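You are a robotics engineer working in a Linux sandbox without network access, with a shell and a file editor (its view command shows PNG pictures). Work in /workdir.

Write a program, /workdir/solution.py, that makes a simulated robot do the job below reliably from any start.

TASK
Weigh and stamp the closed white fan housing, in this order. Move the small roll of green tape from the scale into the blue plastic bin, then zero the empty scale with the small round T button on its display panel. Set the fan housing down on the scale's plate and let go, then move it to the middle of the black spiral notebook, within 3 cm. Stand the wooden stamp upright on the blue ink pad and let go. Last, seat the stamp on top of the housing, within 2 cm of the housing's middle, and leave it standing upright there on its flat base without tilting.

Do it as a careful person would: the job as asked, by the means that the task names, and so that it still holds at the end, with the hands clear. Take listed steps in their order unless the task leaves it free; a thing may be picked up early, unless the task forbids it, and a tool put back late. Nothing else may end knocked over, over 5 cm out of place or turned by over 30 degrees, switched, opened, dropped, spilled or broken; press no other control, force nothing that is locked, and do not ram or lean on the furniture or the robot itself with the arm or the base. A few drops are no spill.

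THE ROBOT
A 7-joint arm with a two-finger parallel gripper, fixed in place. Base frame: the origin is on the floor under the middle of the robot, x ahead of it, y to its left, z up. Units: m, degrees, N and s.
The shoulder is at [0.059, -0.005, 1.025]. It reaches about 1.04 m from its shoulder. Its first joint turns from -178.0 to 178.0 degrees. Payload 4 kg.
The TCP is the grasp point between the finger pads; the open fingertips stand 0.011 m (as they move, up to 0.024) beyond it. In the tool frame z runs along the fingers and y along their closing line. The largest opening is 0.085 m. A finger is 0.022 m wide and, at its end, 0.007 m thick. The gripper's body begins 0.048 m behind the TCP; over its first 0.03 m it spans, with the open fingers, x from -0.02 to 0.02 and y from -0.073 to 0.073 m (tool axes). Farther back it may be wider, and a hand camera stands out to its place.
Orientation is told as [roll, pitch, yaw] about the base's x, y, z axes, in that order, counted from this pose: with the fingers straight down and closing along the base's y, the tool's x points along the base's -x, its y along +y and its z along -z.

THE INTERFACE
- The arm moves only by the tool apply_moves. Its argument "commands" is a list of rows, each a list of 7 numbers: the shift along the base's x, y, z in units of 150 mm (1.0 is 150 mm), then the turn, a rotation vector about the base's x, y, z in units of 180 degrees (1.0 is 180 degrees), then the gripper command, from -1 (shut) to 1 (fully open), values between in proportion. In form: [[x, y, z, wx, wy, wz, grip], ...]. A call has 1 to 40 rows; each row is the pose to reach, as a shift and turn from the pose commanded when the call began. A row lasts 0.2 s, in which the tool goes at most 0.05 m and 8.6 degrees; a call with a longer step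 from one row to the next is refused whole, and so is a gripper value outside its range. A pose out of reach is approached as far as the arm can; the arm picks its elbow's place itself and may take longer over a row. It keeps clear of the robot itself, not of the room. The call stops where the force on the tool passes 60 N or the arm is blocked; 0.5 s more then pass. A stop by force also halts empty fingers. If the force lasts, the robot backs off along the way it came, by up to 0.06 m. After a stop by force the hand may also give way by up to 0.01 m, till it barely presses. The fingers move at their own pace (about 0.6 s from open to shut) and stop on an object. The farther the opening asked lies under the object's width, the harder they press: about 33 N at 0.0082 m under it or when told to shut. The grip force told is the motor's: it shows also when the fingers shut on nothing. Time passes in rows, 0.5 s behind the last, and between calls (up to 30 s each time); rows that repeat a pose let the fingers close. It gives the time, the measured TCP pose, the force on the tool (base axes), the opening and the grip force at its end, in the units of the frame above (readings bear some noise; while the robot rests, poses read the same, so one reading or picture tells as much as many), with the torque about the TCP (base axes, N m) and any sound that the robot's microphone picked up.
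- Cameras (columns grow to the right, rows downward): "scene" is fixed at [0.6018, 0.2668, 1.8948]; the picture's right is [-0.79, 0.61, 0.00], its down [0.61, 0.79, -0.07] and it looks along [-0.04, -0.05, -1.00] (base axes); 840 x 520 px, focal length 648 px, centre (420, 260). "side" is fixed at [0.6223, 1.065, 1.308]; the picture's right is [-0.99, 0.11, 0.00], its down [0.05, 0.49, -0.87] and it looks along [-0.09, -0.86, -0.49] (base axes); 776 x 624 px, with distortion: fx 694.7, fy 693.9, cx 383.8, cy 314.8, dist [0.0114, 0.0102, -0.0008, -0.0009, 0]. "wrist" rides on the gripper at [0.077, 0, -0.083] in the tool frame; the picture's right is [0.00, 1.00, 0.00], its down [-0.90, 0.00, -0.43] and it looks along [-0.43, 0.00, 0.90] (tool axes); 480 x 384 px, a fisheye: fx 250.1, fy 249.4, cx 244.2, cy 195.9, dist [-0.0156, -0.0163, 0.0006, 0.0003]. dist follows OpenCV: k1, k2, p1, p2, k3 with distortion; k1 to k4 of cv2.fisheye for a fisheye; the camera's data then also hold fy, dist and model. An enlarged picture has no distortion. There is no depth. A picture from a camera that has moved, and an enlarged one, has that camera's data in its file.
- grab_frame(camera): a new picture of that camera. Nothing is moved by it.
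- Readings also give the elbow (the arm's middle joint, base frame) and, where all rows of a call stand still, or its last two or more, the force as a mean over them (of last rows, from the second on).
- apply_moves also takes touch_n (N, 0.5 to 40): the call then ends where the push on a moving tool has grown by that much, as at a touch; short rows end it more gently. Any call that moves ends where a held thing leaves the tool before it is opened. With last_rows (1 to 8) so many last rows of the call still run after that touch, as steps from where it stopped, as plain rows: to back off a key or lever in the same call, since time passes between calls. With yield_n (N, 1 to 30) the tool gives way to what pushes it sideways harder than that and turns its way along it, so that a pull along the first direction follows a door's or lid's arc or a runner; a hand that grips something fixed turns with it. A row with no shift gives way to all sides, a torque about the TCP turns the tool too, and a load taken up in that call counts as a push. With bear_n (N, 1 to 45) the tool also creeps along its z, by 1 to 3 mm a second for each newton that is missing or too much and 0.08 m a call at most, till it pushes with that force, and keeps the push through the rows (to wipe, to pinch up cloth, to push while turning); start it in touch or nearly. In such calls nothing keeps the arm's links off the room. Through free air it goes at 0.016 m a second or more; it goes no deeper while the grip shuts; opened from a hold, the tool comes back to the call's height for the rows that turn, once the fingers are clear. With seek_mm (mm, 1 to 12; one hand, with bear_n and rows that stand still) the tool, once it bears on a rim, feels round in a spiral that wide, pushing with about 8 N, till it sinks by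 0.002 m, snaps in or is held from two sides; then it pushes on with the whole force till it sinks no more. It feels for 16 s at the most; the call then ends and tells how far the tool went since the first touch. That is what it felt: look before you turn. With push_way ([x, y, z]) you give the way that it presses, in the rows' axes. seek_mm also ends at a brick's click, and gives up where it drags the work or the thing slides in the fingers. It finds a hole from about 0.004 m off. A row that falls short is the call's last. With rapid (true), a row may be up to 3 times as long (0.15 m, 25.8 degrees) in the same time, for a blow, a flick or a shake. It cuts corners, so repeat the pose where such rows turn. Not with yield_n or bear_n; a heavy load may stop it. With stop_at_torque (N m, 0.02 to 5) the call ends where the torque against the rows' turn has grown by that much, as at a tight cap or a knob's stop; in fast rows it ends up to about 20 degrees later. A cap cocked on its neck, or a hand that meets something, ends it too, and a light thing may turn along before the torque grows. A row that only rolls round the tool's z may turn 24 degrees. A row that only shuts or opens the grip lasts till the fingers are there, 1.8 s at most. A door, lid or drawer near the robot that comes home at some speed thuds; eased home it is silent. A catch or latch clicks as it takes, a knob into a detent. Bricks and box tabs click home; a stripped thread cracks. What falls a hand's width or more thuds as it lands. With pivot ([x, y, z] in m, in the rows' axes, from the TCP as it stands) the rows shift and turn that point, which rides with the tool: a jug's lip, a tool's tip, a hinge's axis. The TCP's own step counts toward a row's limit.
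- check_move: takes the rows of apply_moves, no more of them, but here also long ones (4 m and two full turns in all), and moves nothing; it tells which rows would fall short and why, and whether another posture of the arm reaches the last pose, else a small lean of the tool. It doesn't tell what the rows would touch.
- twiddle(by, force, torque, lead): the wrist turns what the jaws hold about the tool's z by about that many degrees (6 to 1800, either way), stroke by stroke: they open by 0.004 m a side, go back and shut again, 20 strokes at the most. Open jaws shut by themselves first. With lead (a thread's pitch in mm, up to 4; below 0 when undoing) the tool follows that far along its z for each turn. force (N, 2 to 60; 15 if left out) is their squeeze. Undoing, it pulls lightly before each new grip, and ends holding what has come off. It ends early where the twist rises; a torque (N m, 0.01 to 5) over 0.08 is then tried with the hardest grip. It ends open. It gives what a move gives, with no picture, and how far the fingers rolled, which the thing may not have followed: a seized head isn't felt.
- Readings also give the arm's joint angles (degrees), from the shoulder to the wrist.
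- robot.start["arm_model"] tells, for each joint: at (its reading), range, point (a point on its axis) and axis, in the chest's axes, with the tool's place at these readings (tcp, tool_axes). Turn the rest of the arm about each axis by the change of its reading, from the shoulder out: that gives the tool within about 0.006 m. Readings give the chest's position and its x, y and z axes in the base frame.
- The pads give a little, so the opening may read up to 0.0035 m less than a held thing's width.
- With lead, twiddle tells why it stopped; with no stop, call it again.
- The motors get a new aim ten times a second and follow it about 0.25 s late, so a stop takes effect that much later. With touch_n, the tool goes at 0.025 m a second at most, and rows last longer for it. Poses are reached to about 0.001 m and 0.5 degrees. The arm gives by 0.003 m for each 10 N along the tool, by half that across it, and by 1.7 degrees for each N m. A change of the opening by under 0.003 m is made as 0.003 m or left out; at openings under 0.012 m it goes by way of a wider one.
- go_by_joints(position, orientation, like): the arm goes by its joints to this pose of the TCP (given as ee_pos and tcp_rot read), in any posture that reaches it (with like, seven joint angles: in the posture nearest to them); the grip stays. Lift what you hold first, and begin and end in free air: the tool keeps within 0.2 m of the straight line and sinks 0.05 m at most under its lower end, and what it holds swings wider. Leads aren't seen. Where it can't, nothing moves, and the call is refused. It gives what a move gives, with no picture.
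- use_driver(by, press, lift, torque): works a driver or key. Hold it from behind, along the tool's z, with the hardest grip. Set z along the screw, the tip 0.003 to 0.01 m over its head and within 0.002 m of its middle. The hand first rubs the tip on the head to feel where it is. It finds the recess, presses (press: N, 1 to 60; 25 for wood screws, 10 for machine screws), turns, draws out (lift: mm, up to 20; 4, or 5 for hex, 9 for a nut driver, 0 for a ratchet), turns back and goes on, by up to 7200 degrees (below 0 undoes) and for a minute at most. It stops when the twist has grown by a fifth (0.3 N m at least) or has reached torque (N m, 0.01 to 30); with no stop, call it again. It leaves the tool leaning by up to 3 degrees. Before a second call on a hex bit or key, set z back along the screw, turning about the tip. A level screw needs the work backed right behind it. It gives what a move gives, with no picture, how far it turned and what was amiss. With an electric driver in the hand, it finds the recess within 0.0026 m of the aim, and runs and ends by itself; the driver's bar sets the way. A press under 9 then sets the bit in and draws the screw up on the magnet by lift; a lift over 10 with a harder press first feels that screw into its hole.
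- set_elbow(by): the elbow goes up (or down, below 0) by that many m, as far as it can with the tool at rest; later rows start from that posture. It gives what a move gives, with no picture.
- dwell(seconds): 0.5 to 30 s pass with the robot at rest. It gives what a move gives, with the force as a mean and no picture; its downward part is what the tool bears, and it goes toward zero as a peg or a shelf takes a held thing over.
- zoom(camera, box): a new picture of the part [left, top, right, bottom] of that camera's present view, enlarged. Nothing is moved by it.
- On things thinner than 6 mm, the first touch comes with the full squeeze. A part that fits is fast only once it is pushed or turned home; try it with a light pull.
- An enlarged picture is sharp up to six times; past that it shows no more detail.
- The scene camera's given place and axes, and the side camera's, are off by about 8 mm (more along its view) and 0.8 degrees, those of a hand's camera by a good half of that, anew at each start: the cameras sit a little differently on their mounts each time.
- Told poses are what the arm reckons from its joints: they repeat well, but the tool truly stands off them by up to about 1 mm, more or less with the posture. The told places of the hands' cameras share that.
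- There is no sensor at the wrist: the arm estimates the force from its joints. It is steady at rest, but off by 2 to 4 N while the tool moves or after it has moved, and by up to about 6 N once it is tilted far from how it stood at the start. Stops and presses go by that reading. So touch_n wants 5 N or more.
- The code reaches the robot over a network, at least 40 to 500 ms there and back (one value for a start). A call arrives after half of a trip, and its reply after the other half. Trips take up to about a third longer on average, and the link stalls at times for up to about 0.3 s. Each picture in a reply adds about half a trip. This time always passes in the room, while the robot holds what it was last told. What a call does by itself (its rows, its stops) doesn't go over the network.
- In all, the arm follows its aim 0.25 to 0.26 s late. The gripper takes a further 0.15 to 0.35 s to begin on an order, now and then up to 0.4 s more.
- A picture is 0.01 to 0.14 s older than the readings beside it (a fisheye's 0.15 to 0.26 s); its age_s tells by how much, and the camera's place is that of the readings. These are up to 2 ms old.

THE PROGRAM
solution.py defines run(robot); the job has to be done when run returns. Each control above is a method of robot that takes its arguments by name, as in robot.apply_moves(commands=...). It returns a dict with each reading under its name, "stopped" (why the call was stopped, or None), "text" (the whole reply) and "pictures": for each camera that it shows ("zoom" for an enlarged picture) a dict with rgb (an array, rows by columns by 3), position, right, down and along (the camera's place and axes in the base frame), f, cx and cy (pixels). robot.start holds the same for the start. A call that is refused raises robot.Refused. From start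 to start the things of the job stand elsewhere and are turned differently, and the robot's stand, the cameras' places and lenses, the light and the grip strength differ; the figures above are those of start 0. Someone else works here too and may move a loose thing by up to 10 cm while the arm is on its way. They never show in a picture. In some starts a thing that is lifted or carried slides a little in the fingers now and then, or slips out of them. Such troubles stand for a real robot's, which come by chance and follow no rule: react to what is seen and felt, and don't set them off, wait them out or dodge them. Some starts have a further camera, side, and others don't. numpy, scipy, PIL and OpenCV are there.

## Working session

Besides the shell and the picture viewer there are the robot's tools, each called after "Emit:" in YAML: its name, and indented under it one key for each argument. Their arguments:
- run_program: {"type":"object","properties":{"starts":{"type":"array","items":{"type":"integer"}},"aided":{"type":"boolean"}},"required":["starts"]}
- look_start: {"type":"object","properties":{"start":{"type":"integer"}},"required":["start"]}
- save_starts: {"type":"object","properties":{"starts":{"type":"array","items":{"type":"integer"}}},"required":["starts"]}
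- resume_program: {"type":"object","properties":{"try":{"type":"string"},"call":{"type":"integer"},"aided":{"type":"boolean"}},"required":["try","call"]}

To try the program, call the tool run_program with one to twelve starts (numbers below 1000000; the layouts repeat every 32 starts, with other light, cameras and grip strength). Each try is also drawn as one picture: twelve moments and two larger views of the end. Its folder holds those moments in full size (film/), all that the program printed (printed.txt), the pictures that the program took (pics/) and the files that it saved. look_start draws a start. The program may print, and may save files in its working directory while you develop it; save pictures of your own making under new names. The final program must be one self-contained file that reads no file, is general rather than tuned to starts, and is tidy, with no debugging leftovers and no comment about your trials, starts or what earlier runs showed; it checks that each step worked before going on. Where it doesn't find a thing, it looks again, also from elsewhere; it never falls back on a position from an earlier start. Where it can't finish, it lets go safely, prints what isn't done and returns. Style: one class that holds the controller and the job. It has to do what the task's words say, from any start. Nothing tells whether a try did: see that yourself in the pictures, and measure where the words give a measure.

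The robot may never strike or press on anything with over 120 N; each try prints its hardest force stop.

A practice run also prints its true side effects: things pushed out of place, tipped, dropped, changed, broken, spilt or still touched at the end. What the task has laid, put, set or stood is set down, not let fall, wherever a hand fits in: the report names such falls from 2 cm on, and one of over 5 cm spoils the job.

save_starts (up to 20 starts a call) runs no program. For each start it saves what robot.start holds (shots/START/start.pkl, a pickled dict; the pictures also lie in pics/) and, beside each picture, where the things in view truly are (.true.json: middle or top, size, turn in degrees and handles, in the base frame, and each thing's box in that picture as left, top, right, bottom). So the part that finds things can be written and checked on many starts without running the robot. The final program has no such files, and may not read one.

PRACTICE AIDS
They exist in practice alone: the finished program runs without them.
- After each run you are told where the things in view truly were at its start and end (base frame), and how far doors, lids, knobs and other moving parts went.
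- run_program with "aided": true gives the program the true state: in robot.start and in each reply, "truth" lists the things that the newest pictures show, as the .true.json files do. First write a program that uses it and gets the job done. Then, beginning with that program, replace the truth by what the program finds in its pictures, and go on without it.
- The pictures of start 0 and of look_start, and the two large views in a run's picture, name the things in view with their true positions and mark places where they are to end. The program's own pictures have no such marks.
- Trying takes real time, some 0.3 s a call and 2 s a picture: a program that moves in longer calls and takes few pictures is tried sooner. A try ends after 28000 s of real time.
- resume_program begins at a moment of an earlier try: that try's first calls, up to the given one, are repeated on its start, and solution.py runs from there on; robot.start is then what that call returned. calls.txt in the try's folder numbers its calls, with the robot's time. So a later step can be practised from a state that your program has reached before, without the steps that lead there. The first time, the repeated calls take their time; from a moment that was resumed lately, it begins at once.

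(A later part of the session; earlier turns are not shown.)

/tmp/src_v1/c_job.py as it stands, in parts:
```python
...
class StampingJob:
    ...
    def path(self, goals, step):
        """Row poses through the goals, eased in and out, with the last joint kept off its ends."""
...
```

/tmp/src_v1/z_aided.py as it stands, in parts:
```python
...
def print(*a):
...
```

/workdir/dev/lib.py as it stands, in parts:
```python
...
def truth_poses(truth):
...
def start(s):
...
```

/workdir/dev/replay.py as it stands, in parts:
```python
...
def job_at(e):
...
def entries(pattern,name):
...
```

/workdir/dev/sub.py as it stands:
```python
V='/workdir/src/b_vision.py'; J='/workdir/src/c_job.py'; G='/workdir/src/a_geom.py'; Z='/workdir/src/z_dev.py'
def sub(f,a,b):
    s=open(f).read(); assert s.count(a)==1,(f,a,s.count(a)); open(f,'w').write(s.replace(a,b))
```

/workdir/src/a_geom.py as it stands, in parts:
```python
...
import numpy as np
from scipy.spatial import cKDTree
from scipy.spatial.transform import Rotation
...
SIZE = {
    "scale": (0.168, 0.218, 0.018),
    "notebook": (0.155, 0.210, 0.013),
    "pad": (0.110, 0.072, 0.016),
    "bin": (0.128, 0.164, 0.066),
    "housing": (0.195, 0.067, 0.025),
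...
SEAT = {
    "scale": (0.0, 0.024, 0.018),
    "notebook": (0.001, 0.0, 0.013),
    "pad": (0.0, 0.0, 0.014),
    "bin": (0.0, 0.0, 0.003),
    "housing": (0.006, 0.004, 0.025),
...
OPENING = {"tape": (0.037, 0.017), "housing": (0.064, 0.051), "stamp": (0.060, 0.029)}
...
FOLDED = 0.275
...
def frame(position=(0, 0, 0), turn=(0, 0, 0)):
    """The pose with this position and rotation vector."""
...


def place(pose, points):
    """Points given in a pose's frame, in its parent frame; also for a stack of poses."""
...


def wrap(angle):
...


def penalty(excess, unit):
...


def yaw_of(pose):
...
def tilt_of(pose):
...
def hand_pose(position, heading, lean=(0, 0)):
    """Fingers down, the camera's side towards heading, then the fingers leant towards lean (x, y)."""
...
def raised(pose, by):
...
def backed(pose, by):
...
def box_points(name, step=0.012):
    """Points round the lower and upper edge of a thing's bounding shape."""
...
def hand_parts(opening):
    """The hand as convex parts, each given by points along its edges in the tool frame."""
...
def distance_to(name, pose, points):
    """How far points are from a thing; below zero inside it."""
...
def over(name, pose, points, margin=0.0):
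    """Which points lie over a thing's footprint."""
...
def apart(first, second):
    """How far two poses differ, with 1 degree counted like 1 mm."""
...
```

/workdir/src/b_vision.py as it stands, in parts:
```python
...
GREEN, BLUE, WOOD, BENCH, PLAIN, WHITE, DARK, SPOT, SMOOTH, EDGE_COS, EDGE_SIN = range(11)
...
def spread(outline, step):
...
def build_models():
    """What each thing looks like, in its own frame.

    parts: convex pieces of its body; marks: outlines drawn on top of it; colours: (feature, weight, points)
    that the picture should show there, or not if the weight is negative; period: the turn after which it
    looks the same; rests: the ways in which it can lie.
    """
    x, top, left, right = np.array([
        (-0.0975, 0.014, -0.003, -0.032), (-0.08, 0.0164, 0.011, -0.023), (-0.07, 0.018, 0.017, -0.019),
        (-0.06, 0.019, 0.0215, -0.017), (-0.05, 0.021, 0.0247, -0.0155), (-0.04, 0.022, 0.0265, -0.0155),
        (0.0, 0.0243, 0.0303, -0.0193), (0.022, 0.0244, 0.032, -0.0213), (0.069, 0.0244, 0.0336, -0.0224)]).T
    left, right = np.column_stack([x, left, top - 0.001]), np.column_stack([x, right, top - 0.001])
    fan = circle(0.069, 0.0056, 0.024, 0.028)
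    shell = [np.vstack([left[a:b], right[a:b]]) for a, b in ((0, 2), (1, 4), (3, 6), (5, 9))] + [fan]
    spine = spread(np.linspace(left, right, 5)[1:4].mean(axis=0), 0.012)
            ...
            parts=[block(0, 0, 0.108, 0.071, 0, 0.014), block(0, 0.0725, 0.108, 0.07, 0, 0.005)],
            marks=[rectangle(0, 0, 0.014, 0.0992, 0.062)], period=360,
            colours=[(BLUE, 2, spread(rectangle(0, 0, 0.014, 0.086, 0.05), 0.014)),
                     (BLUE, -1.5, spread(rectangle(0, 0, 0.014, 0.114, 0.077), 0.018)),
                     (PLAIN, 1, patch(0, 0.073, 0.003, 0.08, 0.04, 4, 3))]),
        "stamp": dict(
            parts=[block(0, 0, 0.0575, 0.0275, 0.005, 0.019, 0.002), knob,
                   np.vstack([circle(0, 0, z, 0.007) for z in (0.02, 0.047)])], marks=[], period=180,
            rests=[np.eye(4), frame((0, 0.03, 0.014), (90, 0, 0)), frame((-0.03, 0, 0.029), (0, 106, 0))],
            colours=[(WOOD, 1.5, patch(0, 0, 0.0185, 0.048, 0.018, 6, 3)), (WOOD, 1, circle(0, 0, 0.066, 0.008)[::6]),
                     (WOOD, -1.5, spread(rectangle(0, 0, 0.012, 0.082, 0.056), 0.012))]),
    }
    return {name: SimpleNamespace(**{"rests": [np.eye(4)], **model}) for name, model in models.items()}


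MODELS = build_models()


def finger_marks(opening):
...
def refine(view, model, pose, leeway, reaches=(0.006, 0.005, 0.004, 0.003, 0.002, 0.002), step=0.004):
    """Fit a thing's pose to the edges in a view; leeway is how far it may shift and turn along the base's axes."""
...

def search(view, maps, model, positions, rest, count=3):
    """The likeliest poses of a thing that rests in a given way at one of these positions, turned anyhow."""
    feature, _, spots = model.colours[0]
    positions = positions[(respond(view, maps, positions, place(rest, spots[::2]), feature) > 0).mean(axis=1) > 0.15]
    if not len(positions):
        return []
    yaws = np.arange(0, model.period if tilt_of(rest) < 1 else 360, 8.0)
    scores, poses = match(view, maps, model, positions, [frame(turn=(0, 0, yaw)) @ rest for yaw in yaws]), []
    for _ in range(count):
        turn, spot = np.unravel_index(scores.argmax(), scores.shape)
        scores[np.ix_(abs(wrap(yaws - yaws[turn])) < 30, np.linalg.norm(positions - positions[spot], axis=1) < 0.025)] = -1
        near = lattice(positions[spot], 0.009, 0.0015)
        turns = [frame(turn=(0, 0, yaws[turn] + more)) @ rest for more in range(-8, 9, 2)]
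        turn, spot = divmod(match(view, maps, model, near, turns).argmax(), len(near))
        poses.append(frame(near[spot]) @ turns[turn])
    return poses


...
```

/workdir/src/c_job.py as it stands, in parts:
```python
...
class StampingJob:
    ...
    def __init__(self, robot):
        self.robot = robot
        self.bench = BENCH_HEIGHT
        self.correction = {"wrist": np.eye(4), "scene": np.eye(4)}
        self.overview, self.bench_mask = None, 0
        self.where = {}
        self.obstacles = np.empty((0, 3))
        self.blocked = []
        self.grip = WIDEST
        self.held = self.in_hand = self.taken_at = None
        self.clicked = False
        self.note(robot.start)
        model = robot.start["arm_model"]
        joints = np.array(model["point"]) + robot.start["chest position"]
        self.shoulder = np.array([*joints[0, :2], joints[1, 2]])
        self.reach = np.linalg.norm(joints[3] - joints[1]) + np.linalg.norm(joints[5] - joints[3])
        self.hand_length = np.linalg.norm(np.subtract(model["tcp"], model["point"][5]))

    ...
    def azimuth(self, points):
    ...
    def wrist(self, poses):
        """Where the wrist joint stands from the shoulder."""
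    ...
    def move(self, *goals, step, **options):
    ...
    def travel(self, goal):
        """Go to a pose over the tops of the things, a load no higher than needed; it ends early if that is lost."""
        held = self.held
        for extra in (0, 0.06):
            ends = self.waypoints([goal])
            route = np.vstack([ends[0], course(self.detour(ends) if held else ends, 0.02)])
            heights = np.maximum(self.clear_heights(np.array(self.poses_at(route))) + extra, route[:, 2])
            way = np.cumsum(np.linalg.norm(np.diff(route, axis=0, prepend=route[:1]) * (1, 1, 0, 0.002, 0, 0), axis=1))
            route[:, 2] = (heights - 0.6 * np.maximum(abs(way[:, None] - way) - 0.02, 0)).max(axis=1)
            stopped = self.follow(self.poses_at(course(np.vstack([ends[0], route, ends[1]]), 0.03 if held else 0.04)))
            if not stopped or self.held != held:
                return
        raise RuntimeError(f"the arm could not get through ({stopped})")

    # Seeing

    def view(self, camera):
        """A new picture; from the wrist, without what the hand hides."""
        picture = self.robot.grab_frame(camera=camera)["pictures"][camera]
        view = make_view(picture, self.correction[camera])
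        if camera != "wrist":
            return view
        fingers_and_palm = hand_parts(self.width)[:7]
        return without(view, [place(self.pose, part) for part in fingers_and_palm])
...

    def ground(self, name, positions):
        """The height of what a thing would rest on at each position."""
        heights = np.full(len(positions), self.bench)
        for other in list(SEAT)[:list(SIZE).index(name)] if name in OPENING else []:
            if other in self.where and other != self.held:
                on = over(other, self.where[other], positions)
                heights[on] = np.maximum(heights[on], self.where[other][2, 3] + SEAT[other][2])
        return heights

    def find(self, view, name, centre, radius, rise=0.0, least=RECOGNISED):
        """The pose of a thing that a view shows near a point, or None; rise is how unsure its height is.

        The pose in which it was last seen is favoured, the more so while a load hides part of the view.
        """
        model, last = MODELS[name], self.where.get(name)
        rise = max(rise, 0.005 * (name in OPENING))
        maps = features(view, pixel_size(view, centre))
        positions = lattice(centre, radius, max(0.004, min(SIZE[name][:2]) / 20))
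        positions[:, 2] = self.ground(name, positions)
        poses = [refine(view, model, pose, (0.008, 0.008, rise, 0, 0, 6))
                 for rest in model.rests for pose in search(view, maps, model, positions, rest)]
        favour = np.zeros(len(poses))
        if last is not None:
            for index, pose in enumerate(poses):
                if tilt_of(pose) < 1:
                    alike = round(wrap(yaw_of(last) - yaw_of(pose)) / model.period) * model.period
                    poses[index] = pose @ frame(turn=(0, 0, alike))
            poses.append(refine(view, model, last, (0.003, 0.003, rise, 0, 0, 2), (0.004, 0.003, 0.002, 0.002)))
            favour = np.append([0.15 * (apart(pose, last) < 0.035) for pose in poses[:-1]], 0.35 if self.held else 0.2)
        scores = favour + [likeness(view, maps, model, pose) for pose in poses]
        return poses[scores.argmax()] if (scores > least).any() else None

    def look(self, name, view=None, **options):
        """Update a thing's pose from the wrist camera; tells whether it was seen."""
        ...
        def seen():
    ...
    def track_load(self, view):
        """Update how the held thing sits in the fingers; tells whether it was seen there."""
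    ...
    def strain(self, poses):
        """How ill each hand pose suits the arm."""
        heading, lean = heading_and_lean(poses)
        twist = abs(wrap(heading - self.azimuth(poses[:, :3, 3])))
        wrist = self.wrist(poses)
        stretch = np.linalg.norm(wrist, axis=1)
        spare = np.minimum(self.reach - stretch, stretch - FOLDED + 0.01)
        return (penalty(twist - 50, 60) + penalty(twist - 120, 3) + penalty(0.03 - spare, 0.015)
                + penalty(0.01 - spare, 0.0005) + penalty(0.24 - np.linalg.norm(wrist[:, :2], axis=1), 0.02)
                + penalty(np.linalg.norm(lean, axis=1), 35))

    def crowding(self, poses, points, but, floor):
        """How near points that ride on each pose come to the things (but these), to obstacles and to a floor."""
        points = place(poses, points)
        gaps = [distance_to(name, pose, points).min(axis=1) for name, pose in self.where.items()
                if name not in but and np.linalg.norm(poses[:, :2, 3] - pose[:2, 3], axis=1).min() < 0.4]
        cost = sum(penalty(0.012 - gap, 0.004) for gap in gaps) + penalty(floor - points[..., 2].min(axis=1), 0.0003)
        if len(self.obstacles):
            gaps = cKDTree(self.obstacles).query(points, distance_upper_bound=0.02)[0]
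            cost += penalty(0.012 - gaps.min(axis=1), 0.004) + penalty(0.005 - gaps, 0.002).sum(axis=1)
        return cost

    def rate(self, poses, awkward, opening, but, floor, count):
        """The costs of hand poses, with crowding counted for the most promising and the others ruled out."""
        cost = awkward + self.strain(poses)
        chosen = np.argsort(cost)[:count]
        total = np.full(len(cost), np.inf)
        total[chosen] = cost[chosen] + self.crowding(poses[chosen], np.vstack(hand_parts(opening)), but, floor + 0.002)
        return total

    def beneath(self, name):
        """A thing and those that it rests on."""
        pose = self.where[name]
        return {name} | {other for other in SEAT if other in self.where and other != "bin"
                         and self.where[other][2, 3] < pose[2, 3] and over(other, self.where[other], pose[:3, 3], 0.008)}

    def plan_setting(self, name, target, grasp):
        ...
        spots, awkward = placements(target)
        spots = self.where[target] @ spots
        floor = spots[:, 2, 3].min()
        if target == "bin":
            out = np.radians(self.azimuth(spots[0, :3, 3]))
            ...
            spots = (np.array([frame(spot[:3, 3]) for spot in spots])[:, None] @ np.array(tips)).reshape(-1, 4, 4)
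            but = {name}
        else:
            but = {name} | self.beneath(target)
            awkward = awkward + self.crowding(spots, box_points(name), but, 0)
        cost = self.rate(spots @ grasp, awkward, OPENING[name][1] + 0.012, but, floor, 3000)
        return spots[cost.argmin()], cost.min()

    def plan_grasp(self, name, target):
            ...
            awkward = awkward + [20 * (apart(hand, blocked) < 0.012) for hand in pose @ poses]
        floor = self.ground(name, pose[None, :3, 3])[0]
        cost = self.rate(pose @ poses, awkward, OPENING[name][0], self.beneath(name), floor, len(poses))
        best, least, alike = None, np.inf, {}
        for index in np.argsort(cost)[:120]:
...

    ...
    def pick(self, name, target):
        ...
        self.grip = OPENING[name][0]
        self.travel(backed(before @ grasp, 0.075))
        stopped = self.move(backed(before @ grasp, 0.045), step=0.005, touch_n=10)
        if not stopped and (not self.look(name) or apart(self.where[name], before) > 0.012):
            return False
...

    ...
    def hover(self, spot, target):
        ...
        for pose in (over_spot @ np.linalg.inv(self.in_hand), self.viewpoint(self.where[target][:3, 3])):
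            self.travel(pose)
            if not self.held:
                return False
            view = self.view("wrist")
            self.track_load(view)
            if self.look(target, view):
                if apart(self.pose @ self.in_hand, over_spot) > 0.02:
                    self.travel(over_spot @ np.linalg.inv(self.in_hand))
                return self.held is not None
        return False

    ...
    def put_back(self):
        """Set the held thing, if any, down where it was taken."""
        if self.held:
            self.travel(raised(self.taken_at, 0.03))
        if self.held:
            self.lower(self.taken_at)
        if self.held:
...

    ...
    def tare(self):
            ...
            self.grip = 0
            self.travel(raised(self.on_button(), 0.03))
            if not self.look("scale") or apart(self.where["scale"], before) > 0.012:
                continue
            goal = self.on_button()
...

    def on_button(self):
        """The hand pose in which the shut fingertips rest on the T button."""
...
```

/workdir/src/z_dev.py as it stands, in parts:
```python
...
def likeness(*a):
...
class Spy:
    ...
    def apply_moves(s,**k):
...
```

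View /tmp/m.png

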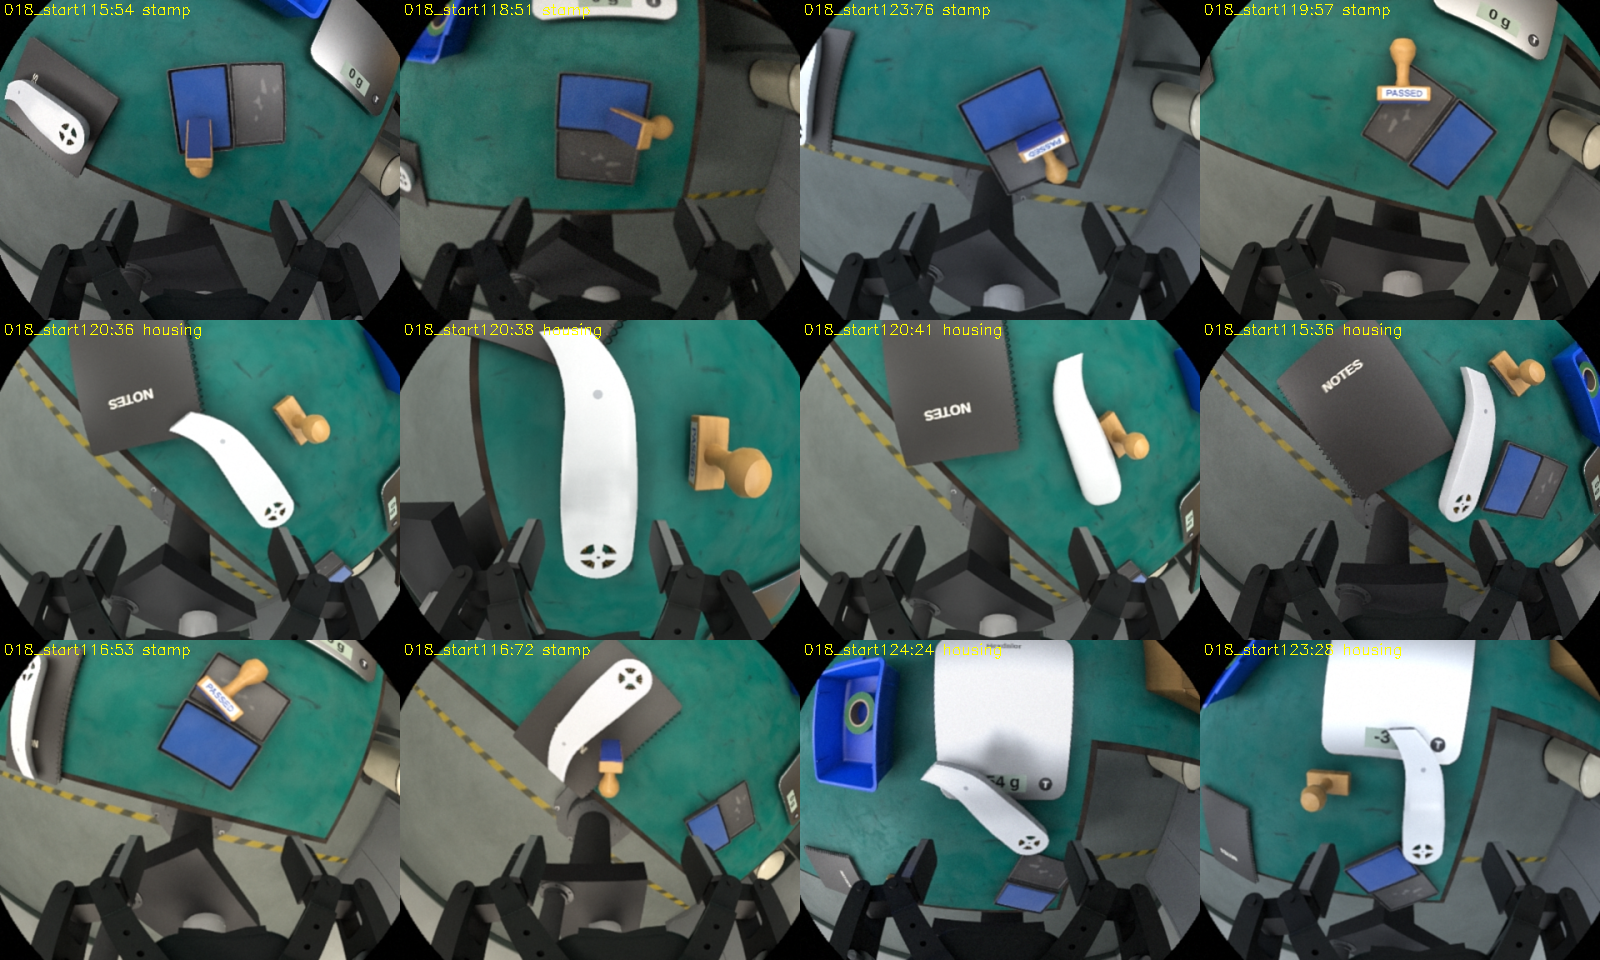

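```bash
cd /workdir && cp -r src /tmp/src_v2 && cat dev/replay.py dev/ev.py && python - <<'EOF'
import pickle,numpy as np
s=pickle.load(open('shots/0/start.pkl','rb')); m=s['arm_model']
for k in m: print(k, np.round(m[k],4).tolist() if not isinstance(m[k],(str,dict)) else m[k])
EOF
```

```text
"""Offline replay helpers: a job object in the state of a log entry."""
import sys; sys.path.insert(0,'/workdir/dev')
from lib import *
exec(open('/workdir/src/c_job.py').read())
def job_at(e):
    j=object.__new__(StampingJob)
    j.where=dict(e['where']); j.pose=e['pose']; j.width=e['width']; j.held=e['held']; j.in_hand=e['in_hand']
    j.correction={'wrist':e['correction'],'scene':np.eye(4)}; j.bench=e['bench']; j.obstacles=np.empty((0,3)); j.blocked=[]
    j.shoulder=np.array([0.06,0,1.025]); j.reach=0.735; j.hand_length=0.3095
    j.robot=SimpleNamespace(grab_frame=lambda camera: {'pictures':{camera:e['pic']}})
    return j
def entries(pattern,name):
    for d in sorted(glob.glob(pattern)):
        for i,e in enumerate(pickle.load(open(d+'/log.pkl','rb'))):
            if e['name']==name and e['pic'].get('model')=='fisheye' and name in e['where'] and name in truth_poses(e['truth']):
                yield d.split('/')[-1],i,e
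"""Replay every logged wrist look; also with the remembered pose displaced, as if the thing had been moved."""
import sys; sys.path.insert(0,'/workdir/dev')
import replay; from replay import *
from multiprocessing import Pool
cv2.setNumThreads(1)
name=sys.argv[1]
def one(a):
    d,i,e=a; T=truth_poses(e['truth'])[name]; out=[]
    if T[1]>3: return None
    T=T[0]; rng=np.random.default_rng(i)
    for moved in (0,1):
        j=job_at(e); v=j.view('wrist')
        if j.held: j.track_load(v)
        if np.linalg.norm((j.where[name]-T)[:2,3])>0.025: j.where[name]=T
        if name not in OPENING: j.where[name]=raised(j.where[name],j.bench-j.where[name][2,3])
        if moved:
            a=rng.uniform(0,6.28); r=rng.uniform(0.03,0.1); j.where[name]=frame((r*np.cos(a),r*np.sin(a),0))@j.where[name]
        ok=j.look(name,v); out.append(np.linalg.norm((j.where[name]-T)[:2,3])*1000 if ok else -1)
    return d,i,e['held'],out
E=[x for pat in sys.argv[2:] for x in entries(pat,name)]
with Pool(2) as P: R=[r for r in P.map(one,E,4) if r]
for k,lab in enumerate(('still','moved')):
    for held in (False,True):
        r=[x for x in R if bool(x[2])==held]
        if not r: continue
        e=np.array([x[3][k] for x in r]); print(name,lab,'held' if held else 'free',len(r),'notfound',(e<0).sum(),'err50/95',np.round(np.percentile(e[e>=0],[50,95]),1),'wrong',(e>8).sum(),[(x[0][4:],x[1],round(x[3][k])) for x in r if not 0<=x[3][k]<=8][:10])
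at [-7.56, 25.14, 34.37, 78.24, -14.05, 80.91, -138.27]
range [[-175.0, 175.0], [-126.0, 126.0], [-175.0, 175.0], [2.0, 145.0], [-175.0, 175.0], [-117.0, 117.0], [-175.0, 175.0]]
point [[0.06, 0.0, -0.1284], [0.0593, -0.0053, 0.0], [0.147, -0.0234, 0.1905], [0.2395, -0.0304, 0.3794], [0.3974, -0.1622, 0.3448], [0.4757, -0.2315, 0.3279], [0.4757, -0.2313, 0.1605]]
axis [[0.0, 0.0, 1.0], [0.1316, 0.9913, 0.0], [-0.4211, 0.0559, -0.9053], [0.6152, 0.751, -0.2398], [-0.7383, 0.6555, 0.1588], [0.6639, 0.7478, 0.0], [0.0006, -0.0005, 1.0]]Traceback (most recent call last):
  File "<stdin>", line 3, in <module>
    return _wrapfunc(a, 'round', decimals=decimals, out=out)
    return _wrapit(obj, method, *args, **kwds)
    result = getattr(arr, method)(*args, **kwds)
numpy._core._exceptions._UFuncOutputCastingError: Cannot cast ufunc 'multiply' output from dtype('float64') to dtype('bool') with casting rule 'same_kind'
```

```bash
cd /workdir && grep -n "#14[3-8]" runs/018_start119/dev.txt | cut -c1-200; sed -n '140,152p' runs/018_start119/calls.txt | cut -c1-300
cat > solution.py <<'EOF'
import numpy as np
def run(robot):
    print('START', robot.start['text'][:900])
    def go(rows):
        r=robot.apply_moves(commands=rows); print('KEYS',[k for k in r]); print(r['stopped'],'|',r['text'][:700]); return r
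    go([[0,0,0,0,0,0,0.4]]*2)
    go([[0,0,0.1,0,0,0,0.4],[0,0,0.2,0,0,0,0.4],[0,0,0.2,0,0,0,0.4]])
    go([[0,0,0.2*i,0,0,0,0.4] for i in range(1,10)])
    go([[0,0,0,0,0,0,0.4]]*2)
EOF
```

```text
183:  #143 t=374.6 n=9  ee=[0.411, 0.1143, 0.9347] err=[-0.  -0.8 -0.5] w=0.0853 F=[0.1, -1.2, 0.5] j=[41, 17, 29, 111, -9, 55, 10]  
187:  #146 t=380.1 n=11  ee=[0.553, 0.1598, 0.8908] err=[-9.6 -2.1 47.9] w=0.0605 F=[2.0, -3.3, 0.1] j=[18, 67, 0, 31, 0, 117, 0] STOP it fell short 
188:  #147 t=381.5 n=10  ee=[0.5531, 0.1589, 0.9037] err=[-9.5 -3.  60.8] w=0.0605 F=[1.8, -3.3, -0.3] j=[18, 65, 3, 32, -3, 117, 1] STOP it fell short 
189:  #148 t=382.8 n=7  ee=[0.5529, 0.159, 0.9085] err=[ -0.2   0.1 -51.7] w=0.0605 F=[1.6, -2.9, 0.2] j=[17, 65, 0, 32, 0, 118, 0] STOP it fell short 
140 357.6 s grab_frame
141 362.1 s apply_moves
142 362.6 s grab_frame
143 364.4 s grab_frame
144 368.7 s apply_moves
145 369.1 s grab_frame
146 370.9 s grab_frame
147 374.6 s apply_moves
148 375.1 s grab_frame
149 376.2 s grab_frame
150 380.1 s apply_moves
151 381.5 s apply_moves
152 382.8 s apply_moves
```

Emit:
resume_program:
  try: "runs/018_start119"
  call: 150
  aided: true

```text
start 119: the program ran to its end; ended at 385 s after 4 calls; force stops 0; side effects: stamp tipped; stamp was dropped, not set down; picture: runs/019_start119/film.png
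truly, at the start (base frame, m): insulating tape middle [0.698, 0.05, 0.787], turned -90.0 degrees; parts bin middle [0.731, 0.282, 0.793], turned 83.0 degrees; bench scale tare button middle [0.594, -0.005, 0.779], slid to -0.0 (shut 0.0, open 0.002); closed fan housing middle [0.61, 0.465, 0.773], turned -90.0 degrees; bench scale pan top [0.698, 0.05, 0.778], turned -90.0 degrees; log book middle [0.424, 0.58, 0.766], turned -146.0 degrees; rubber stamp middle [0.399, 0.212, 0.798], turned -90.0 degrees; ink pad top [0.413, 0.045, 0.774], turned -16.0 degrees; fan wheel middle [0.616, 0.396, 0.772], turned to 0.0 degrees (shut 0.0, open 360.0); ink pad middle [0.423, 0.08, 0.768], turned -16.0 degrees; bench scale middle [0.68, 0.05, 0.769], turned -90.0 degrees
truly, at the end (base frame, m): insulating tape middle [0.713, 0.281, 0.773], turned 42.0 degrees; parts bin middle [0.731, 0.283, 0.793], turned 83.0 degrees; bench scale tare button middle [0.594, -0.005, 0.779], slid to -0.0 (shut 0.0, open 0.002); closed fan housing middle [0.424, 0.58, 0.786], turned -71.0 degrees; bench scale pan top [0.698, 0.05, 0.778], turned -90.0 degrees; log book middle [0.424, 0.58, 0.766], turned -146.0 degrees; rubber stamp middle [0.484, 0.137, 0.779], turned -73.0 degrees; ink pad top [0.413, 0.045, 0.774], turned -16.0 degrees; bench scale middle [0.68, 0.05, 0.769], turned -90.0 degrees; ink pad middle [0.423, 0.079, 0.768], turned -16.0 degrees; speed dial middle [0.916, 0.108, 0.875], turned to 0.0 degrees (shut -50.0, open 50.0); main switch middle [0.917, 0.205, 0.871], turned to 0.0 degrees (shut 0.0, open 90.0); start button middle [0.921, 0.135, 0.823], slid to -0.0 (shut 0.0, open 0.004); stop button middle [0.921, 0.08, 0.823], slid to -0.0 (shut 0.0, open 0.004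); fan wheel middle [0.451, 0.516, 0.785], turned to -1.4 degrees (shut 0.0, open 360.0); emergency stop middle [0.911, 0.002, 0.843], slid to 0.0 (shut 0.0, open 0.005)
truly, parts that move: bench scale tare button slides from 0 (shut) to 2 (open) mm: -0 at the start, -0 to 2 on the way, -0 at the end; fan wheel turns from 0 (shut) to 360 (open) degrees: 0 at the start, -1.4 to 0 on the way, -1.4 at the end; speed dial turns from -50 (shut) to 50 (open) degrees: 0 at the start, 0 to 0 on the way, 0 at the end; reset button slides from 0 (shut) to 4 (open) mm: -0 at the start, -0 to -0 on the way, -0 at the end; emergency stop slides from 0 (shut) to 5 (open) mm: 0 at the start, 0 to 0 on the way, 0 at the end; packing carton left flap turns from 0 (shut) to 130 (open) degrees: 100 at the start, 100 to 100 on the way, 100 at the end; stop button slides from 0 (shut) to 4 (open) mm: -0 at the start, -0 to -0 on the way, -0 at the end; start button slides from 0 (shut) to 4 (open) mm: -0 at the start, -0 to -0 on the way, -0 at the end
[180.0, -180.0]
chest position: [-0.0001, -0.0001, 1.0248]
chest axes: [[1.0, 0.0, 0.0], [0.0, 1.0, 0.0], [0.0, 0.0, 1.0]]
KEYS ['stopped', 'text', 't', 'ee_pos', 'tcp_rot', 'contact_force', 'moment', 'width', 'gripper_force', 'joint angles', 'elbow', 'out of reach, approached as far as the arm can', "joints allow a turn about the tool's z of", 'chest position', 'chest axes', 'truth', 'pictures']
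None | t: 382.6
ee_pos: [0.554, 0.159, 0.9006]
tcp_rot: [-0.3, -34.9, -162.7]
contact_force: [1.8, -2.7, 0.6]
moment: [0.35, 0.16, -0.07]
width: 0.0605
gripper_force: 0.1
joint angles: [18.7, 65.9, 5.4, 31.8, -4.4, 117.3, 1.4]
elbow: [0.4261, 0.118, 1.1959]
out of reach, approached as far as the arm can: row 1 (row 1: joint 6 at its end (1 is at the shoulder); short by 0.006 m and 1.0 degrees)
joints allow a turn about the tool's z of: [180.0, -180.0]
chest position: [-0.0001, -0.0001, 1.0248]
chest axes: [[1.0, 0.0, 0.0], [0.0, 1.0, 0.0], [0.0, 0.0, 1.0]]
KEYS ['stopped', 'text', 't', 'ee_pos', 'tcp_rot', 'contact_force', 'moment', 'width', 'gripper_force', 'joint angles', 'elbow', 'out of reach, approached as far as the arm can', "joints allow a turn about the tool's z of", 'chest position', 'chest axes', 'truth', 'pictures']
None | t: 383.8
ee_pos: [0.5541, 0.1594, 0.9065]
tcp_rot: [-0.4, -34.5, -162.6]
contact_force: [2.2, -4.7, -1.2]
moment: [0.6, 0.33, -0.26]
width: 0.0605
gripper_force: 0.0
joint angles: [17.9, 65.2, 2.0, 31.9, -2.0, 117.3, 0.4]
elbow: [0.425, 0.113, 1.201]
out of reach, approached as far as the arm can: row 1 (row 1: joint 6 at its end (1 is at the shoulder); short by 0.024 m and 0.0 degrees)
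joints allow a turn about the tool's z of: [180.0, -180.0]
chest position: [-0.0001, -0.0001, 1.0248]
chest axes: [[1.0, 0.0, 0.0], [0.0, 1.0, 0.0], [0.0, 0.0, 1.0]]
KEYS ['stopped', 'text', 't', 'ee_pos', 'tcp_rot', 'contact_force', 'mean force', 'moment', 'width', 'gripper_force', 'joint angles', 'elbow', "joints allow a turn about the tool's z of", 'chest position', 'chest axes', 'truth', 'pictures']
None | t: 385.2
ee_pos: [0.5542, 0.1594, 0.9066]
tcp_rot: [-0.4, -34.4, -162.6]
contact_force: [2.2, -4.7, -1.2]
mean force: [2.21, -4.7, -1.19]
moment: [0.6, 0.33, -0.25]
width: 0.0605
gripper_force: 0.0
joint angles: [17.9, 65.2, 2.0, 31.9, -2.0, 117.4, 0.4]
elbow: [0.425, 0.113, 1.201]
joints allow a turn about the tool's z of: [180.0, -180.0]
chest position: [-0.0001, -0.0001, 1.0248]
chest axes: [[1.0, 0.0, 0.0], [0.0, 1.0, 0.0], [0.0, 0.0, 1.0]]
```

```bash
cd /workdir && python - <<'EOF'
exec(open('dev/sub.py').read())
# ---- vision
sub(V,'''    looks the same; rests: the ways in which it can lie.
''','''    looks the same; rest: how it lies. The stamp has further entries for the ways in which it falls over.
''')
sub(V,'''            rests=[np.eye(4), frame((0, 0.03, 0.014), (90, 0, 0)), frame((-0.03, 0, 0.029), (0, 106, 0))],
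''','')
sub(V,'''    return {name: SimpleNamespace(**{"rests": [np.eye(4)], **model}) for name, model in models.items()}
''','''    handle = np.array([(0, 0.034), (0, 0.042), (0.003, 0.05), (0.007, 0.057), (0.009, 0.065), (0.006, 0.072)])
    beside = np.array([(0.017, 0.036), (0.019, 0.045), (0.022, 0.055), (0.023, 0.066), (0.02, 0.078), (0.008, 0.086)])
    for way, level, rest in (("side", (1, 0, 0), frame((0, 0.03, 0.014), (89, 0, 0))),
                             ("end", (0, 1, 0), frame((-0.03, 0, 0.029), (0, 106, 0)))):
        halves = np.array([(level, (0, 0, 1)), (np.negative(level), (0, 0, 1))])
        models[f"stamp on its {way}"] = dict(
            parts=models["stamp"]["parts"], marks=[], period=360, rest=rest,
            colours=[(WOOD, 2, np.vstack(handle @ halves)), (WOOD, -2, np.vstack(beside @ halves))])
    return {name: SimpleNamespace(**{"rest": np.eye(4), **model}) for name, model in models.items()}
''')
sub(V,'''MODELS = build_models()
''','''MODELS = build_models()
SKIN = {name: np.vstack([spread(part, 0.004) for part in MODELS[name].parts]) for name in SIZE}
''')
sub(V,'''def search(view, maps, model, positions, rest, count=3):
    """The likeliest poses of a thing that rests in a given way at one of these positions, turned anyhow."""
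    feature, _, spots = model.colours[0]
''','''def search(view, maps, model, positions, count=3):
    """The likeliest poses of a thing that rests at one of these positions, turned anyhow."""
    rest, (feature, _, spots) = model.rest, model.colours[0]
''')
sub(V,'''np.arange(0, model.period if tilt_of(rest) < 1 else 360, 8.0)''','''np.arange(0, model.period, 8.0)''')
sub(G,'''from scipy.spatial import cKDTree''','''from scipy.optimize import linprog
from scipy.spatial import cKDTree''')
# ---- job
sub(J,'''        self.reach = np.linalg.norm(joints[3] - joints[1]) + np.linalg.norm(joints[5] - joints[3])
''','''        self.upper_arm, self.forearm = np.linalg.norm(joints[[3, 5]] - joints[[1, 3]], axis=1)
        self.reach = self.upper_arm + self.forearm
''')
sub(J,'''        """Go to a pose over the tops of the things, a load no higher than needed; it ends early if that is lost."""''',
'''        """Go to a pose over the tops of the things; tells whether the hand got there, and with its load."""''')
sub(J,'''            if not stopped or self.held != held:
                return
        raise RuntimeError(f"the arm could not get through ({stopped})")
''','''            if not stopped or self.held != held:
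                return not stopped and self.held == held
            if not self.reading["stopped"]:
                self.straighten()
        if self.reading["stopped"] and self.held == held:
            raise RuntimeError(f"the arm could not get through ({stopped})")
        return False

    def straighten(self):
        """Raise the hand and turn it straight down, which takes the joints away from their ends."""
        position = raised(self.pose, 0.08)[:3, 3]
        self.move(hand_pose(position, self.azimuth(position)), step=0.02)
''')
sub(J,'''    def ground(self, name, positions):
        """The height of what a thing would rest on at each position."""
        heights = np.full(len(positions), self.bench)
        for other in list(SEAT)[:list(SIZE).index(name)] if name in OPENING else []:
            if other in self.where and other != self.held:
                on = over(other, self.where[other], positions)
                heights[on] = np.maximum(heights[on], self.where[other][2, 3] + SEAT[other][2])
        return heights
''','''    def supports(self, name):
        """The things that this one may rest on."""
        earlier = list(SEAT)[:list(SIZE).index(name)] if name in OPENING else []
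        return [other for other in earlier if other in self.where and other != self.held]

    def top(self, names, points, margin=0.0):
        """The height of the bench, or of what can be stood on of these things, under each point."""
        heights = np.full(points.shape[:-1], self.bench)
        for name in names:
            local = place(np.linalg.inv(self.where[name]), points)[..., :2]
            for part in MODELS[name].parts:
                low, high = part.min(axis=0) - margin, part.max(axis=0) + margin
                on = ((local > low[:2]) & (local < high[:2])).all(axis=-1)
                heights[on] = np.maximum(heights[on], self.where[name][2, 3] + min(part[:, 2].max(), SEAT[name][2]))
        return heights

    def ground(self, name, points):
        """The height of what a thing would rest on at each point."""
        return self.top(self.supports(name), points)

    def settle(self, name, pose):
        """The pose in which a thing comes to rest: with its middle as low as what is under it allows."""
        for _ in range(2):
            points = place(pose, SKIN[name])
            middle = points.mean(axis=0)
            lifts = np.column_stack([np.ones(len(points)), (points - middle)[:, :2]])
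            rise, along_x, along_y = linprog((1, 0, 0), -lifts, points[:, 2] - self.ground(name, points),
                                             bounds=[(None, None), (-0.4, 0.4), (-0.4, 0.4)]).x
            pose = frame(middle + (0, 0, rise), np.degrees((along_y, -along_x, 0))) @ frame(-middle) @ pose
        return pose

    def fits(self, view, maps, name, model, positions, rise):
        """Poses of a model that suit a view: lying level, and propped up where it is over another thing's edge."""
        for pose in search(view, maps, model, positions):
            level = refine(view, model, pose, (0.008, 0.008, rise, 0, 0, 6))
            yield level
            if np.ptp(self.ground(name, place(level, SKIN[name]))) > 0.004:
                propped = self.settle(name, level)
                rise_of_middle = (place(propped, SKIN[name]) - place(level, SKIN[name]))[:, 2].mean()
                sight = view.pose[:3, 3] - level[:3, 3]
                propped[:2, 3] += rise_of_middle * sight[:2] / sight[2]
                yield refine(view, model, propped, (0.008, 0.008, 0.003, 4, 4, 6))
''')
sub(J,'''        model, last = MODELS[name], self.where.get(name)
''','''        models, last = [model for key, model in MODELS.items() if key.startswith(name)], self.where.get(name)
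''')
sub(J,'''        poses = [refine(view, model, pose, (0.008, 0.008, rise, 0, 0, 6))
                 for rest in model.rests for pose in search(view, maps, model, positions, rest)]
        favour = np.zeros(len(poses))
        if last is not None:
            for index, pose in enumerate(poses):
                if tilt_of(pose) < 1:
                    alike = round(wrap(yaw_of(last) - yaw_of(pose)) / model.period) * model.period
                    poses[index] = pose @ frame(turn=(0, 0, alike))
            poses.append(refine(view, model, last, (0.003, 0.003, rise, 0, 0, 2), (0.004, 0.003, 0.002, 0.002)))
            favour = np.append([0.15 * (apart(pose, last) < 0.035) for pose in poses[:-1]], 0.35 if self.held else 0.2)
        scores = favour + [likeness(view, maps, model, pose) for pose in poses]
        return poses[scores.argmax()] if (scores > least).any() else None
''','''        found = [(least, None)]
        for model in models:
            for pose in self.fits(view, maps, name, model, positions, rise):
                favour = -0.1 * (apart(frame(turn=(0, 0, yaw_of(pose))), frame(turn=(0, 0, 0)) @ pose) < 0)
                if last is not None:
                    alike = round(wrap(yaw_of(last) - yaw_of(pose)) / model.period) * model.period
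                    pose = pose @ frame(turn=(0, 0, alike))
                    favour = 0.15 * (apart(pose, last) < 0.035)
                found.append((favour + likeness(view, maps, model, pose), pose))
        if last is not None:
            model = max(models, key=lambda model: model.rest[2, :3] @ last[2, :3])
            pose = refine(view, model, last, (0.003, 0.003, rise, 0, 0, 2), (0.004, 0.003, 0.002, 0.002))
            found.append(((0.35 if self.held else 0.2) + likeness(view, maps, model, pose), pose))
        return max(found, key=lambda entry: entry[0])[1]
''')
sub(J,'''                favour = -0.1 * (apart(frame(turn=(0, 0, yaw_of(pose))), frame(turn=(0, 0, 0)) @ pose) < 0)
''','''                favour = -0.05 * (tilt_of(pose) > 1)
''')
sub(J,"favour = 0.15 * (apart(pose, last) < 0.035)","favour += 0.15 * (apart(pose, last) < 0.035)")
sub(J,'''        spare = np.minimum(self.reach - stretch, stretch - FOLDED + 0.01)
        return (penalty(twist - 50, 60) + penalty(twist - 120, 3) + penalty(0.03 - spare, 0.015)
                + penalty(0.01 - spare, 0.0005) + penalty(0.24 - np.linalg.norm(wrist[:, :2], axis=1), 0.02)
                + penalty(np.linalg.norm(lean, axis=1), 35))

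    def crowding(self, poses, points, but, floor):
        """How near points that ride on each pose come to the things (but these), to obstacles and to a floor."""
        points = place(poses, points)
        gaps = [distance_to(name, pose, points).min(axis=1) for name, pose in self.where.items()
                if name not in but and np.linalg.norm(poses[:, :2, 3] - pose[:2, 3], axis=1).min() < 0.4]
        cost = sum(penalty(0.012 - gap, 0.004) for gap in gaps) + penalty(floor - points[..., 2].min(axis=1), 0.0003)
''','''        spare = np.minimum(self.reach - stretch, stretch - FOLDED + 0.01)
        out = np.linalg.norm(wrist[:, :2], axis=1)
        fold = (self.forearm ** 2 + stretch ** 2 - self.upper_arm ** 2) / (2 * self.forearm * stretch)
        slope = np.arctan2(wrist[:, 2], out) - np.arccos(fold.clip(-1, 1))
        forearm = np.column_stack([wrist[:, :2] * (np.cos(slope) / out)[:, None], np.sin(slope)])
        bend = np.degrees(np.arccos((forearm * poses[:, :3, 2]).sum(axis=1).clip(-1, 1)))
        return (penalty(twist - 50, 60) + penalty(twist - 120, 3) + penalty(bend - 95, 2)
                + penalty(0.03 - spare, 0.015) + penalty(0.01 - spare, 0.0005) + penalty(0.24 - out, 0.02)
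                + penalty(np.linalg.norm(lean, axis=1), 35))

    def crowding(self, points, but):
        """How near each set of points comes to obstacles and to the things, but for these."""
        gaps = [distance_to(name, pose, points).min(axis=1) for name, pose in self.where.items()
                if name not in but and np.linalg.norm(points[:, 0, :2] - pose[:2, 3], axis=1).min() < 0.45]
        cost = sum(penalty(0.012 - gap, 0.004) for gap in gaps)
''')
sub(J,'''    def rate(self, poses, awkward, opening, but, floor, count):
        """The costs of hand poses, with crowding counted for the most promising and the others ruled out."""
        cost = awkward + self.strain(poses)
        chosen = np.argsort(cost)[:count]
        total = np.full(len(cost), np.inf)
        total[chosen] = cost[chosen] + self.crowding(poses[chosen], np.vstack(hand_parts(opening)), but, floor + 0.002)
        return total

    def beneath(self, name):
        """A thing and those that it rests on."""
        pose = self.where[name]
        return {name} | {other for other in SEAT if other in self.where and other != "bin"
                         and self.where[other][2, 3] < pose[2, 3] and over(other, self.where[other], pose[:3, 3], 0.008)}
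''','''    def rate(self, name, poses, awkward, opening, below):
        """The costs of hand poses round a thing that is on those below; the least promising are ruled out."""
        cost = awkward + self.strain(poses)
        chosen = np.argsort(cost)[:3000]
        points = place(poses[chosen], np.vstack(hand_parts(opening)))
        sunk = (self.top(below, points, 0.004) + 0.002 - points[..., 2]).max(axis=1)
        total = np.full(len(cost), np.inf)
        total[chosen] = cost[chosen] + self.crowding(points, {name, *below} - {"bin"}) + penalty(sunk, 0.0003)
        return total

    def beneath(self, name):
        """The things that this one lies on, wholly or in part."""
        points = place(self.where[name], SKIN[name])
        return [other for other in self.supports(name) if self.top([other], points, -0.003).max() > self.bench]
''')
sub(J,'''        floor = spots[:, 2, 3].min()
        if target == "bin":''','''        below = [target, *self.beneath(target)]
        if target == "bin":''')
sub(J,'''            but = {name}
        else:
            but = {name} | self.beneath(target)
            awkward = awkward + self.crowding(spots, box_points(name), but, 0)
        cost = self.rate(spots @ grasp, awkward, OPENING[name][1] + 0.012, but, floor, 3000)
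''','''        else:
            awkward = awkward + self.crowding(place(spots, box_points(name)), {name, *below})
        cost = self.rate(name, spots @ grasp, awkward, OPENING[name][1] + 0.012, below)
''')
sub(J,'''        floor = self.ground(name, pose[None, :3, 3])[0]
        cost = self.rate(pose @ poses, awkward, OPENING[name][0], self.beneath(name), floor, len(poses))
''','''        cost = self.rate(name, pose @ poses, awkward, OPENING[name][0], self.beneath(name))
''')
sub(J,'''        self.travel(backed(before @ grasp, 0.075))
        stopped = self.move(backed(before @ grasp, 0.045), step=0.005, touch_n=10)
''','''        if not self.travel(backed(before @ grasp, 0.075)):
            self.blocked.append(before @ grasp)
            return False
        stopped = self.move(backed(before @ grasp, 0.045), step=0.005, touch_n=10)
''')
sub(J,'''            self.travel(pose)
            if not self.held:
                return False
            view = self.view("wrist")
            self.track_load(view)
            if self.look(target, view):
                if apart(self.pose @ self.in_hand, over_spot) > 0.02:
                    self.travel(over_spot @ np.linalg.inv(self.in_hand))
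                return self.held is not None
''','''            if not self.travel(pose):
                return False
            view = self.view("wrist")
            self.track_load(view)
            if self.look(target, view):
                goal = over_spot @ np.linalg.inv(self.in_hand)
                return apart(self.pose, goal) < 0.02 or self.travel(goal)
''')
sub(J,'''        if self.held:
            self.travel(raised(self.taken_at, 0.03))
''','''        if self.held:
            self.blocked.append(self.taken_at)
            self.travel(raised(self.taken_at, 0.03))
''')
sub(J,'''            self.travel(raised(self.on_button(), 0.03))
            if not self.look("scale") or apart(self.where["scale"], before) > 0.012:
''','''            there = self.travel(raised(self.on_button(), 0.03))
            if not there or not self.look("scale") or apart(self.where["scale"], before) > 0.012:
''')
s=open('dev/replay.py').read().replace("j.reach=0.735;","j.reach=0.735; j.upper_arm=0.4208; j.forearm=0.3143;"); open('dev/replay.py','w').write(s)
EOF
cat > dev/fallen.py <<'EOF'
"""Replay the looks at things that lie tilted."""
import sys; sys.path.insert(0,'/workdir/dev')
import replay; from replay import *
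from multiprocessing import Pool
cv2.setNumThreads(1)
_l=likeness; SC=[]
def lk(v,m,mod,p):
    SC.append((_l(v,m,mod,p),tilt_of(p))); return SC[-1][0]
replay.likeness=lk
def one(a):
    name,d,i,e=a; T,tilt=truth_poses(e['truth'])[name]; mid=(0,0,SIZE[name][2]/2); c=place(T,mid)
    j=job_at(e); v=j.view('wrist'); SC.clear()
    if np.linalg.norm(j.where[name][:2,3]-c[:2])>0.13: return None
    j.where[name]=frame((*j.where[name][:2,3],j.bench))
    ok=j.look(name,v); p=j.where[name]; best=sorted(SC)[::-1][:3]
    s=f"{d[4:]}:{i} {name} true {tilt} "+(f"tilt {tilt_of(p):.0f} err {np.round((place(p,mid)-c)*1000).astype(int)}" if ok else 'NOTFOUND')+' '+' '.join(f'{a:.2f}@{b:.0f}' for a,b in best)
    return s
E=[]; seen={}
for name in ('stamp','housing','tape'):
  for pat in sys.argv[1:]:
    for d,i,e in entries(pat,name):
        t=truth_poses(e['truth'])[name]
        k=(d,name,t[1],tuple(np.round(t[0][:2,3],2)))
        if 3<t[1]<170 and not e['held'] and seen.get(k,0)<2: E.append((name,d,i,e)); seen[k]=seen.get(k,0)+1
with Pool(2) as P:
    for r in P.map(one,E,2):
        if r: print(r)
EOF
cat dev/lib.py | head -20; time python dev/fallen.py 'runs/018_*' runs/017_start102
```

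```text
import sys,pickle,json,glob,time,numpy as np,cv2
exec(open('/workdir/src/a_geom.py').read()+open('/workdir/src/b_vision.py').read())
NAMES={'insulating tape':'tape','parts bin':'bin','closed fan housing':'housing','log book':'notebook','rubber stamp':'stamp'}
def truth_poses(truth):
    out={}
    for t in truth:
        if t['name'] in NAMES:
            n=NAMES[t['name']]; p=frame((*t['centre'][:2],t['centre'][2]-SIZE[n][2]/2),(0,0,t['yaw']))
            if n=='bin': p=p@frame((0,-0.004,0))
            out[n]=(p,t.get('tilt',0))
        elif t['name']=='bench scale pan': out['scale']=(frame(t['top'],(0,0,t['yaw']))@frame((0,-0.018,-0.018)),0)
        elif t['name']=='ink pad' and 'top' in t: out['pad']=(frame(t['top'],(0,0,t['yaw']))@frame((0,0,-0.014)),0)
    return out
def start(s):
    d=pickle.load(open(f'/workdir/shots/{s}/start.pkl','rb'))
    d['truth']=[t for f in glob.glob(f'/workdir/shots/{s}/pics/*.true.json') for t in json.load(open(f))['things']]
    p=frame(d['ee_pos']); p[:3,:3]=Rotation.from_euler("xyz",d["tcp_rot"],degrees=True).as_matrix()*(-1,1,-1); d['pose']=p
    return d
def draw(view,items,k=1,gamma=1):
    im=(view.rgb[:,:,::-1]**gamma*255*(0.5+0.5*view.usable[...,None])).astype(np.uint8)
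start115:54 stamp true 122 tilt 106 err [ 13  -7 -12] 1.26@106 1.21@120 1.13@106
start115:56 stamp true 122 tilt 106 err [ 12  -7 -13] 1.26@106 1.23@121 1.14@106
start116:53 stamp true 86 tilt 88 err [-1  0 -2] 1.82@88 1.80@89 1.47@105
start116:55 stamp true 86 tilt 90 err [-2 -1 -2] 1.21@90 1.09@89 1.08@89
start116:68 stamp true 108 tilt 106 err [ 1 -2 -6] 1.35@106 1.10@106 1.08@106
start116:70 stamp true 108 tilt 106 err [  1 -41 -17] 1.35@106 1.33@106 1.16@95
start118:51 stamp true 122 tilt 106 err [-15  -6   5] 1.36@106 1.21@112 1.10@89
start118:53 stamp true 122 tilt 106 err [-15  -6   5] 1.37@106 1.21@112 1.20@111
start119:50 stamp true 98 tilt 92 err [-3  1  0] 1.74@92 1.70@89 1.50@112
start119:52 stamp true 98 tilt 98 err [-1  0 -3] 1.69@98 1.51@89 1.48@110
start121:67 stamp true 89 tilt 89 err [ 1 -1 -1] 1.70@89 1.56@106 0.95@106
start121:70 stamp true 89 tilt 89 err [ 1 -1 -2] 1.70@89 1.37@106 1.31@106
start123:56 stamp true 89 tilt 89 err [-1  1 -3] 1.80@89 1.41@106 1.36@106
start123:58 stamp true 89 tilt 89 err [-1  1  0] 1.63@89 1.09@106 1.04@89
start123:61 stamp true 89 tilt 89 err [-1  1 -3] 1.77@89 1.40@106 1.36@106
start123:76 stamp true 101 tilt 94 err [ 0 -3 -8] 1.52@94 1.46@89 1.37@89
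start123:78 stamp true 101 tilt 96 err [ 0 -3 -9] 1.52@96 1.45@89 1.30@89
start124:78 stamp true 89 tilt 89 err [-1  0 -5] 1.81@89 1.41@106 1.13@106
start102:44 stamp true 89 tilt 89 err [ 0  0 -2] 1.72@89 1.64@106 1.55@106
start102:47 stamp true 89 tilt 89 err [ 0  0 -1] 1.74@89 1.40@106 1.15@106
start102:71 stamp true 89 tilt 89 err [0 0 0] 1.79@89 1.41@106 1.22@106
start102:75 stamp true 89 tilt 89 err [-1 -1 -1] 1.43@89 1.15@89 1.06@89
start102:86 stamp true 89 tilt 89 err [ 1  2 -2] 1.72@89 1.45@106 1.43@106
start102:90 stamp true 89 tilt 89 err [3 1 1] 1.75@89 1.24@106 1.19@106
start115:36 housing true 24 NOTFOUND 0.93@0 0.72@0 0.43@0
start115:38 housing true 24 NOTFOUND 0.94@0 0.73@0 0.69@7
start120:36 housing true 5 tilt 6 err [-1  0  1] 1.84@6 1.84@6 1.66@0
start120:38 housing true 5 tilt 6 err [0 0 1] 1.84@6 1.60@0 0.86@0
start120:41 housing true 157 NOTFOUND 0.55@0 0.54@0 0.53@0
start120:43 housing true 157 NOTFOUND 0.58@0 0.53@0 0.52@0
start123:28 housing true 7 tilt 8 err [0 1 0] 1.79@8 1.53@0 0.80@0
start123:32 housing true 7 tilt 8 err [0 1 1] 1.73@8 1.38@0 0.87@5
start124:24 housing true 13 tilt 11 err [ 0  3 -2] 1.70@11 1.40@0 0.96@2
start124:26 housing true 13 tilt 12 err [0 0 2] 1.77@12 1.40@0 1.14@2
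real	0m14.287s
user	0m25.199s
sys	0m1.517s
```

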